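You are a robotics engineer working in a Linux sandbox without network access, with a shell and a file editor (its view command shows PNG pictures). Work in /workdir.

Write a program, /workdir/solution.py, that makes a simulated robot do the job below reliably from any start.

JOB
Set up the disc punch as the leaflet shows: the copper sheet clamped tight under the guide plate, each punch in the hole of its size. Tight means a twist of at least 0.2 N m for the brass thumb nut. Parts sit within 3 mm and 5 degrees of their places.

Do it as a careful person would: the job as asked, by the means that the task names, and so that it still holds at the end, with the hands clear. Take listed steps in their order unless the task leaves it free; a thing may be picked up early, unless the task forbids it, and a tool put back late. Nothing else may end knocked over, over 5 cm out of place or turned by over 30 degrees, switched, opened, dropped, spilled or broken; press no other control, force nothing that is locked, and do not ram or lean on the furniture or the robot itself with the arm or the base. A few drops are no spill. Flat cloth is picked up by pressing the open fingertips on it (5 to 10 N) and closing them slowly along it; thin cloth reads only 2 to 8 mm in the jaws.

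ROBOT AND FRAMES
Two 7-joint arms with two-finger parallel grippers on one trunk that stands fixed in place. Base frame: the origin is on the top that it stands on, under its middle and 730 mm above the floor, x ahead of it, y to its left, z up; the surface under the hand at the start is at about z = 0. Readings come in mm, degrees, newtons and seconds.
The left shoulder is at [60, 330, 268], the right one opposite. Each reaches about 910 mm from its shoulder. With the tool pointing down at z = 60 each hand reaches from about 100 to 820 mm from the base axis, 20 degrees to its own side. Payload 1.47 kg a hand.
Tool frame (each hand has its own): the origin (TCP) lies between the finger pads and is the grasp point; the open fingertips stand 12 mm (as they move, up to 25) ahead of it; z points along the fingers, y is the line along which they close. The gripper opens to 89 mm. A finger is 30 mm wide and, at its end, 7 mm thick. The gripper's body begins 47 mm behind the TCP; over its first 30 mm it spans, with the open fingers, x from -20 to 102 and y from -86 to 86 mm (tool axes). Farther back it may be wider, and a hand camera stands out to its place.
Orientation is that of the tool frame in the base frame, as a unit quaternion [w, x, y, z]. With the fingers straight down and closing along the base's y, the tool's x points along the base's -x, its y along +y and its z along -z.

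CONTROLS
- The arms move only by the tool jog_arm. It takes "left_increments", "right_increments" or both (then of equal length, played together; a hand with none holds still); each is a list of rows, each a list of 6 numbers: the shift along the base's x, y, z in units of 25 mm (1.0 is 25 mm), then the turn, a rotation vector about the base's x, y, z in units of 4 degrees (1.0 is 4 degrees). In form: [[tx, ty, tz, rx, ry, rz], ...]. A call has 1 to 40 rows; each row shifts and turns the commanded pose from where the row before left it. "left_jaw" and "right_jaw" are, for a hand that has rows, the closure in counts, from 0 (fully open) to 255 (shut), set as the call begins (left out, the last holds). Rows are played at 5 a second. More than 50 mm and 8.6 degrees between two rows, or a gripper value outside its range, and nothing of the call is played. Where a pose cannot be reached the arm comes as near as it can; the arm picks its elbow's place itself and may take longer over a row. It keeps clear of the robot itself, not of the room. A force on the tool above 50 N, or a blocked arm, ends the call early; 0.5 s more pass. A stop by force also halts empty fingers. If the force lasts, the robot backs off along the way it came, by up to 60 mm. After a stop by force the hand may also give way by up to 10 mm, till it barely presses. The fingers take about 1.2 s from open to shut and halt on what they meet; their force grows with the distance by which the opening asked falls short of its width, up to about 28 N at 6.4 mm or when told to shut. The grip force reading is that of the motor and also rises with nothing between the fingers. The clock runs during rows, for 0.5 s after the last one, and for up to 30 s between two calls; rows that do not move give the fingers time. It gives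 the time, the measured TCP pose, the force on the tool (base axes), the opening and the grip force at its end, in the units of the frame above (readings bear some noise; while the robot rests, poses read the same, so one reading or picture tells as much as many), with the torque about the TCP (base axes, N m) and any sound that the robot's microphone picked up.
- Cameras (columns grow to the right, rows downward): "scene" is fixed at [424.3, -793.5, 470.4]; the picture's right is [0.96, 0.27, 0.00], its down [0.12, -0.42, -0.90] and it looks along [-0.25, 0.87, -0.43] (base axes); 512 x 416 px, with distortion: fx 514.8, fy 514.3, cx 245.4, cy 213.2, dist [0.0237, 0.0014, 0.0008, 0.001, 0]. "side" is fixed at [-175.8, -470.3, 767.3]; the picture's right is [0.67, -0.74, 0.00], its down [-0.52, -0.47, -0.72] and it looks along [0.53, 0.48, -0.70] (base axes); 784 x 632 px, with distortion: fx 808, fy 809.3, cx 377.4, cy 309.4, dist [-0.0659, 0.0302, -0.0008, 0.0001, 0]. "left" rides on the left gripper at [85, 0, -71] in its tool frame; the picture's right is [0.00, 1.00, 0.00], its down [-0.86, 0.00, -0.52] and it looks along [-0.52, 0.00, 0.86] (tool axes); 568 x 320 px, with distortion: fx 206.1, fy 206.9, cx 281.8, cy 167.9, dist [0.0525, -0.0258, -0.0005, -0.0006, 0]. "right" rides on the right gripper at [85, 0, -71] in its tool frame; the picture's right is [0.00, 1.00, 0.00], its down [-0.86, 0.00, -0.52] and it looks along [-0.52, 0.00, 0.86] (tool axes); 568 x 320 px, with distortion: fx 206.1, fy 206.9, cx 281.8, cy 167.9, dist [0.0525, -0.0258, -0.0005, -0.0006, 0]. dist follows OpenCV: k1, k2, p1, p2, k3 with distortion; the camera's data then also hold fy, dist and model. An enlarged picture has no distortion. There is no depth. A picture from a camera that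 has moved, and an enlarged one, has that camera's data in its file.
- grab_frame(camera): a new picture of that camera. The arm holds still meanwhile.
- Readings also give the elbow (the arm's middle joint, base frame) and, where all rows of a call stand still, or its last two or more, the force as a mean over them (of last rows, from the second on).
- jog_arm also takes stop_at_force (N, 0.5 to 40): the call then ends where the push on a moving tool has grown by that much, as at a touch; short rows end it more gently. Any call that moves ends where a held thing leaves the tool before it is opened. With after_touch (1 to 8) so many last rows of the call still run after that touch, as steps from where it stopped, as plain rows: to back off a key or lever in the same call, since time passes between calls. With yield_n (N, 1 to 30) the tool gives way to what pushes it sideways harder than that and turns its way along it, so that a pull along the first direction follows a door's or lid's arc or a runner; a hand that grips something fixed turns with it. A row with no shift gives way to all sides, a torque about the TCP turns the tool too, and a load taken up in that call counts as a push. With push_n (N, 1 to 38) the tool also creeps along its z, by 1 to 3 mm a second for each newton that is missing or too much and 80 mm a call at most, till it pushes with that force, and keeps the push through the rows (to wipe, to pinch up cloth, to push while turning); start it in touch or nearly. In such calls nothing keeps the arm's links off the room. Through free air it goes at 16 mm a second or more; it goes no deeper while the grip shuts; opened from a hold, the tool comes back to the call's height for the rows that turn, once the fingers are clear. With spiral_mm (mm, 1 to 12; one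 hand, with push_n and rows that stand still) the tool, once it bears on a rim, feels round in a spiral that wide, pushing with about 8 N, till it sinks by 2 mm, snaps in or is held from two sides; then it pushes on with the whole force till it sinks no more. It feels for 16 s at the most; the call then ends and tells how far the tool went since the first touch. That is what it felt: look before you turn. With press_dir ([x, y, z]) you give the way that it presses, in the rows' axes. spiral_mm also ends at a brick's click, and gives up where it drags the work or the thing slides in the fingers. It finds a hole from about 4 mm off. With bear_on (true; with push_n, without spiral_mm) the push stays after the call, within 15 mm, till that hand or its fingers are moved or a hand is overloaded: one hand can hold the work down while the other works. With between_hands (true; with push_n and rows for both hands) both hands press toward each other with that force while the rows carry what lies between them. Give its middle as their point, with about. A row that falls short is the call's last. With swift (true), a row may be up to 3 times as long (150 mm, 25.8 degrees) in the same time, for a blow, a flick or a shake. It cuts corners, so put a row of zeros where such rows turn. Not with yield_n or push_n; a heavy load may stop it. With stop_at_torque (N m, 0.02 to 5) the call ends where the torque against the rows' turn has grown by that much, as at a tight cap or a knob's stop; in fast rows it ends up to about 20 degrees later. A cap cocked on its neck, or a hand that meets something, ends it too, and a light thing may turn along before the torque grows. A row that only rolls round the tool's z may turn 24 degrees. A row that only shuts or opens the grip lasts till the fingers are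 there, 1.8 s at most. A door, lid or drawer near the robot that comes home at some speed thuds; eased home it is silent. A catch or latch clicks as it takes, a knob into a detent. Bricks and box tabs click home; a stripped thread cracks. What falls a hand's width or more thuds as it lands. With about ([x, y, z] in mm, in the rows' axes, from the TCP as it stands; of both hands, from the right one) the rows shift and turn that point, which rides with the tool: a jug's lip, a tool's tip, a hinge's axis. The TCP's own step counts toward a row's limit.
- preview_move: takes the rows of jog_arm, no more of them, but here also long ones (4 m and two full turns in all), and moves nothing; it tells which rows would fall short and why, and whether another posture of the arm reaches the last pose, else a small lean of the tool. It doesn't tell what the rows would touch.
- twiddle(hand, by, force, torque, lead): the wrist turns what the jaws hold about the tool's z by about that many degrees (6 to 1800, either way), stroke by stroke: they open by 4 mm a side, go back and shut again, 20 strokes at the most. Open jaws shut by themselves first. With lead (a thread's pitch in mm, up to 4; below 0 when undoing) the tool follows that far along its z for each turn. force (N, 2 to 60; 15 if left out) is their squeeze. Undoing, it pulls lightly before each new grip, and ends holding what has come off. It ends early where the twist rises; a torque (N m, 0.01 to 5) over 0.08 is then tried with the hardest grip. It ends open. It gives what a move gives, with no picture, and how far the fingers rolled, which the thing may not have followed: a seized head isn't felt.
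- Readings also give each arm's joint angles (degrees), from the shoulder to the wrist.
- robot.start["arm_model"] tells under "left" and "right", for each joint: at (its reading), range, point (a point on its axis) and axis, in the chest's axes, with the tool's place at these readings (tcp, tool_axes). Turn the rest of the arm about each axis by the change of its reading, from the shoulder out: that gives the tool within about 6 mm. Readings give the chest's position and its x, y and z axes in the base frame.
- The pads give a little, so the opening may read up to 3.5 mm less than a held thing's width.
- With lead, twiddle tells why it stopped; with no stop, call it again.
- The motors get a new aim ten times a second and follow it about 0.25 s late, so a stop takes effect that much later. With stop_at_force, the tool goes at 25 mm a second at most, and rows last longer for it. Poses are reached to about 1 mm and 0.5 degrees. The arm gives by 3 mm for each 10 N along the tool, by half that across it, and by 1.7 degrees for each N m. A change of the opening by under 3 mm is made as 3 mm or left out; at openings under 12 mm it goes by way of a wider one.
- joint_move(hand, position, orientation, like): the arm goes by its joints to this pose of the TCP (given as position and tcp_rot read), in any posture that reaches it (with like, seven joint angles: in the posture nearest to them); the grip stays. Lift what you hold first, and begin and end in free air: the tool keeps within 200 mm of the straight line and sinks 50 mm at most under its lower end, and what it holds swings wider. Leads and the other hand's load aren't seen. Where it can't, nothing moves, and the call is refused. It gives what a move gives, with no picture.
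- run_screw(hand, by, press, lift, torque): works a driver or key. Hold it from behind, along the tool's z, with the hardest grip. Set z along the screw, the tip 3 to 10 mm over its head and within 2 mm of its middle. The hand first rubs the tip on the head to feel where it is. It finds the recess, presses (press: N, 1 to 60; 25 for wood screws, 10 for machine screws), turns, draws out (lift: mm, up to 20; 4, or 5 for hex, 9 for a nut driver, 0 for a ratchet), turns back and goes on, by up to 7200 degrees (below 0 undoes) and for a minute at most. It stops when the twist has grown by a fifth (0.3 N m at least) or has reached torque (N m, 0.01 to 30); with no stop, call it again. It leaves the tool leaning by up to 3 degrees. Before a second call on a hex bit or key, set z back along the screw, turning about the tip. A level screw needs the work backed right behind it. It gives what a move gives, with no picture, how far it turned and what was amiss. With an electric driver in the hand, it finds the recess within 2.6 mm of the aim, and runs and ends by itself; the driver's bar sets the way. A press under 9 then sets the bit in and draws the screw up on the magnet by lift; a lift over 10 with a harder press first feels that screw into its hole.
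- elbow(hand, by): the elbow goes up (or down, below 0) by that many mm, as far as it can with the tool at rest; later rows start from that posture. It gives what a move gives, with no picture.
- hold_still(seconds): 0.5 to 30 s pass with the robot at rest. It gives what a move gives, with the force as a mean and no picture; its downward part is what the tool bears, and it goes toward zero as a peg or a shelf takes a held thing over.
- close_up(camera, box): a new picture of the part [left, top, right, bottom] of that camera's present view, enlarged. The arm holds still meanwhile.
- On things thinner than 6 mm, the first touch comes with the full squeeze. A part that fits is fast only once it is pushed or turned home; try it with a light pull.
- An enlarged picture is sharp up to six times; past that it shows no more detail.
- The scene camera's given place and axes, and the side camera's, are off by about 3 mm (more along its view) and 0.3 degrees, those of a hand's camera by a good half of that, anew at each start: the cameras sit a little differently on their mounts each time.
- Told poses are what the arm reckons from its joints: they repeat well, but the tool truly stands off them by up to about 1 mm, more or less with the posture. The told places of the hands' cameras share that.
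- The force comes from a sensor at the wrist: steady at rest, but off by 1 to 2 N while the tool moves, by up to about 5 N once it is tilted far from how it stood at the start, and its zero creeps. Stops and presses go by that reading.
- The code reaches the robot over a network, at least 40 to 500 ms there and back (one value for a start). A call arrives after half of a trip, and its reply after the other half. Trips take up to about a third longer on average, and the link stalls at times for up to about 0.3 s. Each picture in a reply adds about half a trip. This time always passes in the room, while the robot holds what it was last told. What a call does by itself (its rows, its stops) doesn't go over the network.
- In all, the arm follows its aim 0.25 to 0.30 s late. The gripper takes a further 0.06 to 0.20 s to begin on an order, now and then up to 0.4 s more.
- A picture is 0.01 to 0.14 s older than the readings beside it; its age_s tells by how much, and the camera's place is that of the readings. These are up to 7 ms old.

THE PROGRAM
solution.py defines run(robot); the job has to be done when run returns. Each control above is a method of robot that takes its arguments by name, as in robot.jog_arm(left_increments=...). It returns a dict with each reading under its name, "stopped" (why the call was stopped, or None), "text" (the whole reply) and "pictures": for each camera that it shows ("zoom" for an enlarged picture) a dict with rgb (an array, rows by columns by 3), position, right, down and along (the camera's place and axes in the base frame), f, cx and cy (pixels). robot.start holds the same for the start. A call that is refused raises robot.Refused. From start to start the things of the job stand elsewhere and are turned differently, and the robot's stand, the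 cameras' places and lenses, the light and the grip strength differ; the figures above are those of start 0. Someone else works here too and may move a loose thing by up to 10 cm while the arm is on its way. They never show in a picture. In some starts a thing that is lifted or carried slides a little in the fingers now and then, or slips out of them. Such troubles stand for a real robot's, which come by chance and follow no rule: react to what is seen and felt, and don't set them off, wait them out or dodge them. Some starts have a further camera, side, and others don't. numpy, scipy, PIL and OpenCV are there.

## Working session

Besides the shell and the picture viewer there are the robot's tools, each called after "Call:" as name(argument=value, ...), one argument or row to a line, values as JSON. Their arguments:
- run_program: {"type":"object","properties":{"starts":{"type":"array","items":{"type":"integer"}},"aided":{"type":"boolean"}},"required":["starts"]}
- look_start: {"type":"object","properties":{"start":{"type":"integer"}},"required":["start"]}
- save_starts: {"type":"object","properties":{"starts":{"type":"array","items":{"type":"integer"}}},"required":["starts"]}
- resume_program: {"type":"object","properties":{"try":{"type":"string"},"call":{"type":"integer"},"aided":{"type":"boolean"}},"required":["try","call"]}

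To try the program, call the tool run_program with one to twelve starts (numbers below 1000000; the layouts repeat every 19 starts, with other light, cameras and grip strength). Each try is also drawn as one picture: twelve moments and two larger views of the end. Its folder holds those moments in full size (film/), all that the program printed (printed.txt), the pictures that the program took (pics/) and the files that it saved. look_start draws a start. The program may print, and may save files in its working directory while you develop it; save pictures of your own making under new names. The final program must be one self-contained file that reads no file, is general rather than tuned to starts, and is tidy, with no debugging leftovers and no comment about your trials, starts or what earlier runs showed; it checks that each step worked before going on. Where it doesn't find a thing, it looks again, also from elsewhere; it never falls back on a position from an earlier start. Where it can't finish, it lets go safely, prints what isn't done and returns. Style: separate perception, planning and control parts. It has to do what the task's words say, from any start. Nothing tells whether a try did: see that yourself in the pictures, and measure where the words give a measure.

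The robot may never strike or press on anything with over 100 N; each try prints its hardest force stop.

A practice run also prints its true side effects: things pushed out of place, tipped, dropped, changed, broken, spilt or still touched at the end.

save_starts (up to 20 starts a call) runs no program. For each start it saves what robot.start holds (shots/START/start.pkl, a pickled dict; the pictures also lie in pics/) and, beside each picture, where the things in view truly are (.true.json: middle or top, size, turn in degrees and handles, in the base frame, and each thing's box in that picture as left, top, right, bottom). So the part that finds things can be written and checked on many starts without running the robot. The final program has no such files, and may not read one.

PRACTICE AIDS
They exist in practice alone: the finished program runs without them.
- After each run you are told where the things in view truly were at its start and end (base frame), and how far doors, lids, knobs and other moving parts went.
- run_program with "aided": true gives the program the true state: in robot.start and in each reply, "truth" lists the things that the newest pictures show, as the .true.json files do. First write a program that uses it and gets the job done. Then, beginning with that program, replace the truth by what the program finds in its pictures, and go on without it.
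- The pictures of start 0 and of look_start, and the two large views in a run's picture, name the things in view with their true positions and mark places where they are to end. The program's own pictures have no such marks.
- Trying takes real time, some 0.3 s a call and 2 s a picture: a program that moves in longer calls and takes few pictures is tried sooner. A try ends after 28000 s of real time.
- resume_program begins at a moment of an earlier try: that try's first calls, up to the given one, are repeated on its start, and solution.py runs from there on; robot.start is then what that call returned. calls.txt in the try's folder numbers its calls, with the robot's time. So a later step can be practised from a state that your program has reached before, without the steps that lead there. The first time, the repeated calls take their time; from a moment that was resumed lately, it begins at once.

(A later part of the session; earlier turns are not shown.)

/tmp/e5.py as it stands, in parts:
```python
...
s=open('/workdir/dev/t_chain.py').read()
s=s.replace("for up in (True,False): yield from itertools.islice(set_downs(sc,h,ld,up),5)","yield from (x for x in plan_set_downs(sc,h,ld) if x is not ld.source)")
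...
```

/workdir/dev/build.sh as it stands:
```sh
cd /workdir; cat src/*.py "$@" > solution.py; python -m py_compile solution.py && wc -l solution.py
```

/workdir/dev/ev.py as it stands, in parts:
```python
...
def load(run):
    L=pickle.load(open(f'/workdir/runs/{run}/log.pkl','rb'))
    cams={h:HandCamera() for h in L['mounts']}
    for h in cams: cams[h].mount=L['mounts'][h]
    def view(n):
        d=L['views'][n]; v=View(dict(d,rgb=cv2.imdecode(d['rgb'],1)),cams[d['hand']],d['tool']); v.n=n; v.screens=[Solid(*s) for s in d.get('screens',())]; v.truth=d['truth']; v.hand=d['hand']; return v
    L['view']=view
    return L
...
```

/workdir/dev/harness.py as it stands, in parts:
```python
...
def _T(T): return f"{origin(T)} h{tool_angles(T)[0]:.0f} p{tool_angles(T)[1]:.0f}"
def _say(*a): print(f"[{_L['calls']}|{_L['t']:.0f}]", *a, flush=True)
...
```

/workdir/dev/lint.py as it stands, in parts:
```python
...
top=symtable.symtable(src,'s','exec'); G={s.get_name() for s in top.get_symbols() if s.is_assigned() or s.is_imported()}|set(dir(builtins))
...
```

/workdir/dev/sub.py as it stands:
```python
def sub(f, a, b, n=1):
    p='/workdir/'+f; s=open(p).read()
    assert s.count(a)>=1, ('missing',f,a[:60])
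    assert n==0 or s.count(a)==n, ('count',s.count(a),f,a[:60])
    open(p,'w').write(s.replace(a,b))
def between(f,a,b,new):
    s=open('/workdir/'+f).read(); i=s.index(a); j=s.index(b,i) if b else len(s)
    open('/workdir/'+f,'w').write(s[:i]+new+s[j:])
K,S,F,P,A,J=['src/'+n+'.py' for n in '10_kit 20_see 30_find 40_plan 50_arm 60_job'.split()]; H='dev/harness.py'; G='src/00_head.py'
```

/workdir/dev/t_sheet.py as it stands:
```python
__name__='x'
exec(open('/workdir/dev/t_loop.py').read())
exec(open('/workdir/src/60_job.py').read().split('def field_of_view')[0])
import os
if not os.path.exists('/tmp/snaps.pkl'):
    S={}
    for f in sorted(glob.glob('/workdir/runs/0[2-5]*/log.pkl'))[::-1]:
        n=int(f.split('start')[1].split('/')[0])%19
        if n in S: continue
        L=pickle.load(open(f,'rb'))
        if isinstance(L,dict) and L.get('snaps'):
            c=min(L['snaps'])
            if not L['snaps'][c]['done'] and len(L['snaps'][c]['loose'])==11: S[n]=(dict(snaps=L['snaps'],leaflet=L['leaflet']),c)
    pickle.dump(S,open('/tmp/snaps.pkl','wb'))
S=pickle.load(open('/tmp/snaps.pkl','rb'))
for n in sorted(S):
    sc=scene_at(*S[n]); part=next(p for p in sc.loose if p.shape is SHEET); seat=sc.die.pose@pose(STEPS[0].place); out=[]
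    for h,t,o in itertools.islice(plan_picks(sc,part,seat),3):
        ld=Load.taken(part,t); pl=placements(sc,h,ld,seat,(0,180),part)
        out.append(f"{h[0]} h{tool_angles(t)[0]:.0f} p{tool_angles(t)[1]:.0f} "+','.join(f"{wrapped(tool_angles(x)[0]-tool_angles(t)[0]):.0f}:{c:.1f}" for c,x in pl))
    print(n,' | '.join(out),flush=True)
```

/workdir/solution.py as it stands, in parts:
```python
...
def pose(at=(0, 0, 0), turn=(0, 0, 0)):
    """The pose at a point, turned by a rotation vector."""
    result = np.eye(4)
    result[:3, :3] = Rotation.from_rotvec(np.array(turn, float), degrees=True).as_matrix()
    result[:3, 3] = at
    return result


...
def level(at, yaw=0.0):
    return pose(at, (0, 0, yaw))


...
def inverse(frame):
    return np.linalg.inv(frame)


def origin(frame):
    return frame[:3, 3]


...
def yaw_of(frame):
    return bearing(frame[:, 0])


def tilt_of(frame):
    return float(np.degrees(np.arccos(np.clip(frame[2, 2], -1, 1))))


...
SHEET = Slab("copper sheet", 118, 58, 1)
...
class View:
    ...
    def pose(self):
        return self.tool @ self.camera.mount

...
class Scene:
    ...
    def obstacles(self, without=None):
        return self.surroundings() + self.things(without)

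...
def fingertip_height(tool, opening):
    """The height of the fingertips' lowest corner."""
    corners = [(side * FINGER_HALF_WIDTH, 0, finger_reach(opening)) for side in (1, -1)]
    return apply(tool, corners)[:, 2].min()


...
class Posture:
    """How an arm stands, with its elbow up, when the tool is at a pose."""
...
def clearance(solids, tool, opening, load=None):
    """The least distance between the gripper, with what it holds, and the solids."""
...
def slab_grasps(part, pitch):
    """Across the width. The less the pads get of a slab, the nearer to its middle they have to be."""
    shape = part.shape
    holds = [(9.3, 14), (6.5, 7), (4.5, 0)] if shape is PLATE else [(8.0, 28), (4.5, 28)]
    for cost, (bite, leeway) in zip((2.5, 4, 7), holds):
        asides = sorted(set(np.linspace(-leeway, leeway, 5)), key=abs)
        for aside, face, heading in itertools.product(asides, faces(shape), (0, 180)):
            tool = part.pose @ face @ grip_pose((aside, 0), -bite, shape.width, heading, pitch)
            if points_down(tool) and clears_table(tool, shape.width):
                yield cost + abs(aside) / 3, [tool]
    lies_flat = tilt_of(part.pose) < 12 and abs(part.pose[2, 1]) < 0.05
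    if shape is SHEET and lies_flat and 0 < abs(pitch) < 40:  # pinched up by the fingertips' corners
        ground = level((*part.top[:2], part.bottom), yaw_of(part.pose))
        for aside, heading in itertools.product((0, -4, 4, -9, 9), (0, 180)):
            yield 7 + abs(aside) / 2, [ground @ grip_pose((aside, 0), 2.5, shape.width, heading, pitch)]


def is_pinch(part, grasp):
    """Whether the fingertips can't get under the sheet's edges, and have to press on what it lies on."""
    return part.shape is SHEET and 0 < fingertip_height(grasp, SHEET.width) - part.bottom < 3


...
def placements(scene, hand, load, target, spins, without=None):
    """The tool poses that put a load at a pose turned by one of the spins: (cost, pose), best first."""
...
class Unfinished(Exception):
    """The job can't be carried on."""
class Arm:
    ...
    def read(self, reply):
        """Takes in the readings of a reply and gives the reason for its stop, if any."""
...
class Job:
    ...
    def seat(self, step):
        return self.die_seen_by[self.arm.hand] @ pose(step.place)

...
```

View /workdir/v/end061.png

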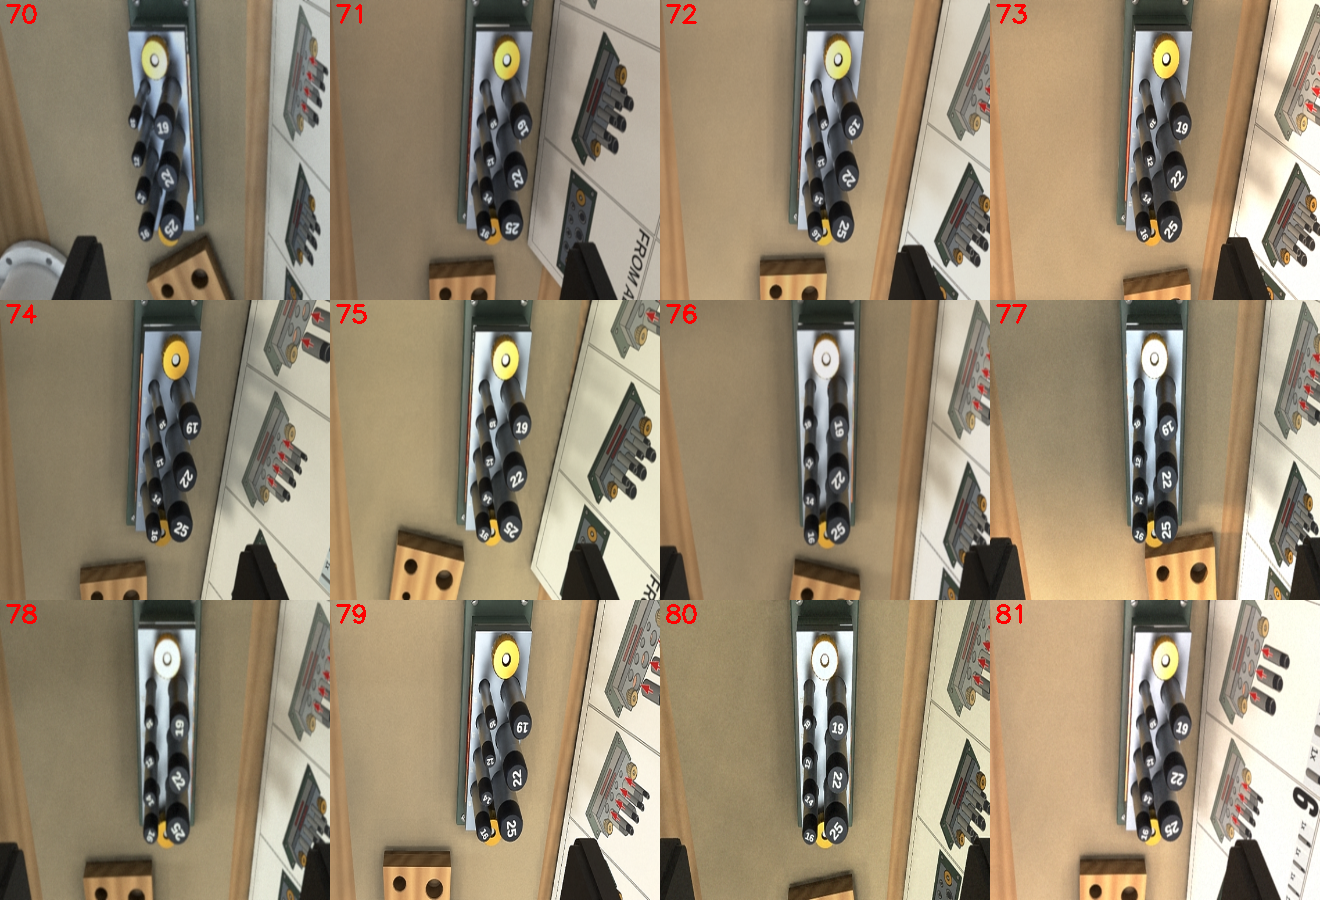

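```bash
cd /workdir && cat > dev/x_swing.py <<'EOF'


_put0 = Job.put_on
def _put(j, step):
    a = j.arm
    _say('grip', origin(a.load.grip), [(round(c, 1), _T(t)) for c, t in placements(j.scene, a.hand, a.load, j.seat(step), (0, 180))])
    for spin in (0, 180):
        t = j.seat(step) @ level((0, 0, 0), spin) @ inverse(a.load.grip)
        _say(_T(t), Posture(a.hand, t).possible, sorted((round(float(clearance([s], t, 63)), 1), str(origin(s.pose))) for s in j.scene.obstacles())[:3])
    r = _put0(j, step)
    raise Unfinished('test over')
Job.put_on = _put
EOF
sh dev/build.sh dev/harness.py dev/x_swing.py
```

```text
2139 solution.py
```

Call:
run_program(
  starts=[80],
  aided=true,
)

```text
start 80: the program ran to its end; ended at 250 s after 105 calls; force stops 0; side effects: none; picture: runs/062_start80/film.png
truly, at the start (base frame, mm): copper sheet middle [184.0, 202.0, 17.0], turned -122.0 degrees; guide plate middle [269.0, 150.0, 21.0], turned -122.0 degrees; ten millimetre punch middle [297.0, -272.0, 35.0], turned -80.0 degrees; twelve millimetre punch middle [310.0, -342.0, 35.0], turned -80.0 degrees; fourteen millimetre punch middle [304.0, -307.0, 35.0], turned -80.0 degrees; sixteen millimetre punch middle [173.0, 54.0, 30.0], turned -75.0 degrees; nineteen millimetre punch middle [400.0, -65.0, 30.0], turned -77.0 degrees; twenty-two millimetre punch middle [104.0, -28.0, 30.0], turned -32.0 degrees; twenty-five millimetre punch middle [197.0, -126.0, 30.0], turned 25.0 degrees; brass thumb nut middle [134.0, -108.0, 9.0], turned -103.0 degrees; brass thumb nut middle [377.0, 81.0, 9.0], turned -116.0 degrees; punch leaflet middle [531.0, -32.0, 133.0], turned -91.0 degrees; punch stand middle [324.0, -285.0, 10.0], turned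 -80.0 degrees; plate rest middle [227.0, 176.0, 8.0], turned -122.0 degrees; blue t-shirt middle [288.0, -548.0, 27.0], its own corners (two of the hem, then the upper outer ends) [[337.0, -493.0, 39.0], [338.0, -644.0, 6.0], [192.0, -563.0, 5.0], [320.0, -474.0, 31.0]], the middle of its top edge [333.0, -482.0, 6.0], 25% lying open; blue barrel bead middle [325.0, 353.0, 9.0], turned -90.0 degrees
truly, at the end (base frame, mm): copper sheet middle [318.0, -47.0, 27.0], turned 90.0 degrees; guide plate middle [269.0, 150.0, 21.0], turned -122.0 degrees; ten millimetre punch middle [297.0, -272.0, 35.0], turned -80.0 degrees; twelve millimetre punch middle [310.0, -342.0, 35.0], turned -80.0 degrees; fourteen millimetre punch middle [304.0, -307.0, 35.0], turned -80.0 degrees; sixteen millimetre punch middle [173.0, 54.0, 30.0], turned -75.0 degrees; nineteen millimetre punch middle [400.0, -65.0, 30.0], turned -77.0 degrees; twenty-two millimetre punch middle [104.0, -28.0, 30.0], turned -32.0 degrees; twenty-five millimetre punch middle [197.0, -126.0, 30.0], turned 25.0 degrees; brass thumb nut middle [134.0, -108.0, 9.0], turned -103.0 degrees; brass thumb nut middle [377.0, 81.0, 9.0], turned -116.0 degrees; blue t-shirt middle [288.0, -548.0, 27.0], its own corners (two of the hem, then the upper outer ends) [[337.0, -493.0, 39.0], [338.0, -644.0, 6.0], [192.0, -563.0, 5.0], [320.0, -474.0, 31.0]], the middle of its top edge [333.0, -482.0, 6.0], 25% lying open; shirt tray middle [190.0, -556.0, 20.0], turned -90.0 degrees; gold end ball middle [190.0, 542.0, 7.0], turned -90.0 degrees; pendant bar middle [343.0, 688.0, 53.0], turned -90.0 degrees; gold end ball middle [194.0, 484.0, 7.0], turned -90.0 degrees
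[100] Stopped, since test over. Not done: put on the copper sheet, put on the guide plate, put on the thumb nut, put on the thumb nut, p
[105] cpu 10s
```

```bash
cd /workdir && cp dev/solution_v061.txt solution.py; sed -n '/INSTALL copper/,$p' runs/062_start80/trace.txt | cut -c1-220
```

```text
[66|154] INSTALL copper sheet
[75|171] identify #1 [184.8 200.8  17. ] -> copper sheet [183.8 201.9  17.5] yaw58.5 tilt0.0 q0.87 err[-0.2 -0.1  0. ] ttilt0
[79|179] follow_up #2 d[ 0.2  0.7 -0.4] q0.98 err[-0.   0.6 -0.3] ttilt0
[87|202]   jog_arm {} [182.1, 199.7, 30.7] 63.2   
[88|205]   jog_arm {} [182.6, 198.8, 31.7] 58.0   
[88|205] grip True left copper sheet [182.6 198.8  31.7] h58 p-25 w58.0 f7.1
[89|207] grip [ 4.4  0.  17.1] [(np.float64(7.1), '[317.8 -44.8  44.3] h-90 p-25')]
[89|207] [317.8 -44.8  44.3] h-90 p-25 True [(3.5, '[317.8 -48.1  13. ]'), (9.8, '[399.5 -64.8  31.2]'), (12.5, '[317.8 -48.1   3.5]')]
[89|207] [317.8 -51.4  44.3] h90 p-25 True [(-2.1, '[399.5 -64.8  31.2]'), (3.5, '[317.8 -48.1  13. ]'), (12.5, '[317.8 -48.1   3.5]')]
[92|216] grip_seen #3 [ 4.4  0.  17.1] d[-2.3  0.1 -2.1] turn0.1 q0.69 err[ 0.2 -0.8  0.6] ttilt0
[95|219] grip_seen #4 [ 2.  0. 15.] d[ 0.   0.1 -0. ] turn-0.0 q0.77 err[-0.1 -0.8  0.5] ttilt0
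[96|219] work_error #5 d[0.2 0.1 0.1] -0.0
[98|229] lower_into_seat True [318.4 -43.2  41.9] h-89 p-25 off[0.5 0.5 0.3]
Stopped, since test over. Not done: put on the copper sheet, put on the guide plate, put on the thumb nut, put on the thumb nut, put on the 25 mm punch, put on the 22 mm punch, put on the 19 mm punch, put on the 16 mm pu
cpu 10s
```

```bash
cd /workdir && python - <<'EOF'
exec(open('/workdir/dev/sub.py').read())
sub(P,"""    lies_flat = tilt_of(part.pose) < 12 and abs(part.pose[2, 1]) < 0.05
    if shape is SHEET and lies_flat and 0 < abs(pitch) < 40:  # pinched up by the fingertips' corners
        ground = level((*part.top[:2], part.bottom), yaw_of(part.pose))
""","""    flat_on_table = part.top[2] < 6 and abs(part.pose[2, 1]) < 0.05
    if shape is SHEET and flat_on_table and 0 < abs(pitch) < 40:  # pinched up by the fingertips' corners
        ground = level((*part.top[:2], 0), yaw_of(part.pose))
""")
sub(P,'''    """Whether the fingertips can't get under the sheet's edges, and have to press on what it lies on."""
    return part.shape is SHEET and 0 < fingertip_height(grasp, SHEET.width) - part.bottom < 3
''','''    """Whether the fingertips have to press on the table to catch the sheet's edges."""
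    return part.shape is SHEET and fingertip_height(grasp, SHEET.width) < 3
''')
EOF
sed -i 's/ p{tool_angles(t)\[1\]:.0f} "/ p{tool_angles(t)[1]:.0f} tip{fingertip_height(t,58):.0f} "/' dev/t_sheet.py; python dev/t_sheet.py 2>&1 | cut -c1-90; sh dev/build.sh && python dev/lint.py; diff dev/solution_v051.txt solution.py
```

```text
0 l h70 p0 tip9 20:2.5,-160:8.8 | l h70 p-15 tip9 20:2.8,-160:8.2 | l h70 p0 tip12 20:2.5,
1 l h95 p-0 tip9 -5:1.9,175:9.2 | r h-85 p-0 tip9 -5:2.0,175:8.9 | l h95 p-0 tip12 -5:1.9,
2 r h-100 p0 tip12 10:2.1,-170:8.7 | l h80 p0 tip12 10:2.1,-170:9.0 | r h-100 p0 tip9 10:3
3 l h100 p0 tip12 -10:2.3,170:8.9 | r h-80 p-0 tip12 -10:2.3,170:8.6 | r h100 p0 tip12 -10
4 l h60 p-25 tip13 30:3.6,-150:7.2 | l h60 p-25 tip9 30:6.3,-150:7.2 | l h60 p-35 tip12 30
5 l h115 p-0 tip12 -25:3.1,155:8.6 | l h115 p15 tip9 -25:2.7 | r h-65 p-0 tip12 -25:3.1,15
7 l h65 p-0 tip9 25:2.6,-155:8.2 | r h-115 p0 tip9 25:2.6,-155:7.9 | l h65 p-0 tip12 25:2.
8 l h95 p-15 tip9 -5:1.9,175:8.5 | l h95 p-15 tip12 -5:1.9,175:8.5 | l h95 p-25 tip9 -5:2.
9 l h110 p0 tip9 -20:2.5,160:8.3 | r h-70 p-0 tip9 -20:2.5,160:8.1 | l h110 p0 tip12 -20:2
10 l h115 p-0 tip12 -25:2.7,155:8.3 | r h-65 p-0 tip12 -25:2.7,155:8.0 | r h-65 p15 tip9 -
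11 l h100 p-15 tip9 -10:2.1,170:8.6 | l h100 p-25 tip9 -10:2.2,170:7.9 | l h100 p-15 tip12
12 l h90 p0 tip9 0:1.8,-180:9.4 | r h-90 p0 tip9 0:1.8,-180:9.0 | l h90 p0 tip12 0:1.8,-18
13 l h100 p0 tip9 -10:2.1,170:9.5 | r h-80 p-0 tip9 -10:2.1,170:8.5 | l h100 p0 tip12 -10:
14 l h80 p0 tip9 10:2.1,-170:8.7 | r h-100 p0 tip9 10:2.1,-170:8.4 | l h80 p0 tip12 10:2.1
16 l h85 p-0 tip9 5:2.3,-175:9.3 | r h-95 p-0 tip9 5:2.0,-175:8.4 | l h85 p-0 tip12 5:2.3,
17 l h105 p0 tip9 -15:2.3,165:8.5 | r h-75 p0 tip9 -15:2.3,165:8.2 | l h105 p0 tip12 -15:2
18 l h85 p-0 tip12 5:3.2,-175:10.1 | r h-95 p-0 tip12 5:3.2,-175:9.8 | l h-95 p-0 tip12 5:
2029 solution.py
undefined self in top
2030 lines; 0 over 110; longest 110
1125,1128c1125,1126
<     if part.shape is PLATE:
<         holds = [(9.3, 14), (6.5, 7), (4.5, 0)]
<     else:
<         holds = [(8.0, 28), (4.5, 28)] + ([] if pitch else [(-1.5, 12)])
---
>     shape = part.shape
>     holds = [(9.3, 14), (6.5, 7), (4.5, 0)] if shape is PLATE else [(8.0, 28), (4.5, 28)]
1131,1133c1129,1131
<         for aside, face, heading in itertools.product(asides, faces(part.shape), (0, 180)):
<             tool = part.pose @ face @ grip_pose((aside, 0), -bite, part.shape.width, heading, pitch)
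<             if points_down(tool):
---
>         for aside, face, heading in itertools.product(asides, faces(shape), (0, 180)):
>             tool = part.pose @ face @ grip_pose((aside, 0), -bite, shape.width, heading, pitch)
>             if points_down(tool) and clears_table(tool, shape.width):
1134a1133,1142
>     flat_on_table = part.top[2] < 6 and abs(part.pose[2, 1]) < 0.05
>     if shape is SHEET and flat_on_table and 0 < abs(pitch) < 40:  # pinched up by the fingertips' corners
>         ground = level((*part.top[:2], 0), yaw_of(part.pose))
>         for aside, heading in itertools.product((0, -4, 4, -9, 9), (0, 180)):
>             yield 7 + abs(aside) / 2, [ground @ grip_pose((aside, 0), 2.5, shape.width, heading, pitch)]
> 
> 
> def is_pinch(part, grasp):
>     """Whether the fingertips have to press on the table to catch the sheet's edges."""
>     return part.shape is SHEET and fingertip_height(grasp, SHEET.width) < 3
1182c1190,1193
<             found.append((awkwardness(scene, solids, hand, tool, load.width + RELEASE_PLAY), tool))
---
>             cost = awkwardness(scene, solids, hand, tool, load.width + RELEASE_PLAY)
>             if load.shape is SHEET:  # it is held lightly, so it is swung as little as may be
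>                 cost += length(turn_of(tool @ inverse(load.source))) / 30
>             found.append((cost, tool))
1436c1447
<     def grip(self, load, lies_flat=False):
---
>     def grip(self, load, pinch=False):
1438,1439c1449,1450
<         aim, give, loss = (load.width - 2.4, 0.45, 2.0) if load.shape is SHEET else (0, 1.7, 4.0)
<         if lies_flat:
---
>         aim, give, loss = (load.width - 2.4, 1.1, 2.0) if load.shape is SHEET else (0, 1.7, 4.0)
>         if pinch:
1745a1757
>                     self.failed_grasps.append((hand, grasp))  # till it has lifted the part
1747d1758
<                     self.failed_grasps.append((hand, grasp))
1751c1762
<         arm = self.arm
---
>         arm, pinch = self.arm, is_pinch(part, grasp)
1761,1762c1772
<         lies_flat = part.shape is SHEET and fingertip_height(inverse(seen.pose) @ grasp, SHEET.width) > -2
<         if lies_flat:
---
>         if pinch:
1767c1777
<         return arm.tool[2, 3] < grasp[2, 3] + 3 and arm.grip(Load.taken(seen, arm.tool), lies_flat)
---
>         return arm.tool[2, 3] < grasp[2, 3] + 3 and arm.grip(Load.taken(seen, arm.tool), pinch)
1774a1785
>                 self.failed_grasps.pop()
1782c1793
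<         """Draws a part that the fingers can't get at into the open, or else moves a neighbour aside."""
---
>         """Draws a part that the fingers can't get at into the open, or moves a neighbour aside."""
1784c1795,1796
<         if self.clearings > CLEARINGS_ALLOWED or not (self.drag(part) or self.move_neighbour(part)):
---
>         ways = (self.drag, self.move_neighbour) if self.clearings % 3 else (self.move_neighbour, self.drag)
>         if self.clearings > CLEARINGS_ALLOWED or not any(way(part) for way in ways):
```

```bash
cd /workdir && cp solution.py dev/solution_v063.txt; grep -c "truth\|open(\|pickle\|_say" solution.py
```

```text
0
```

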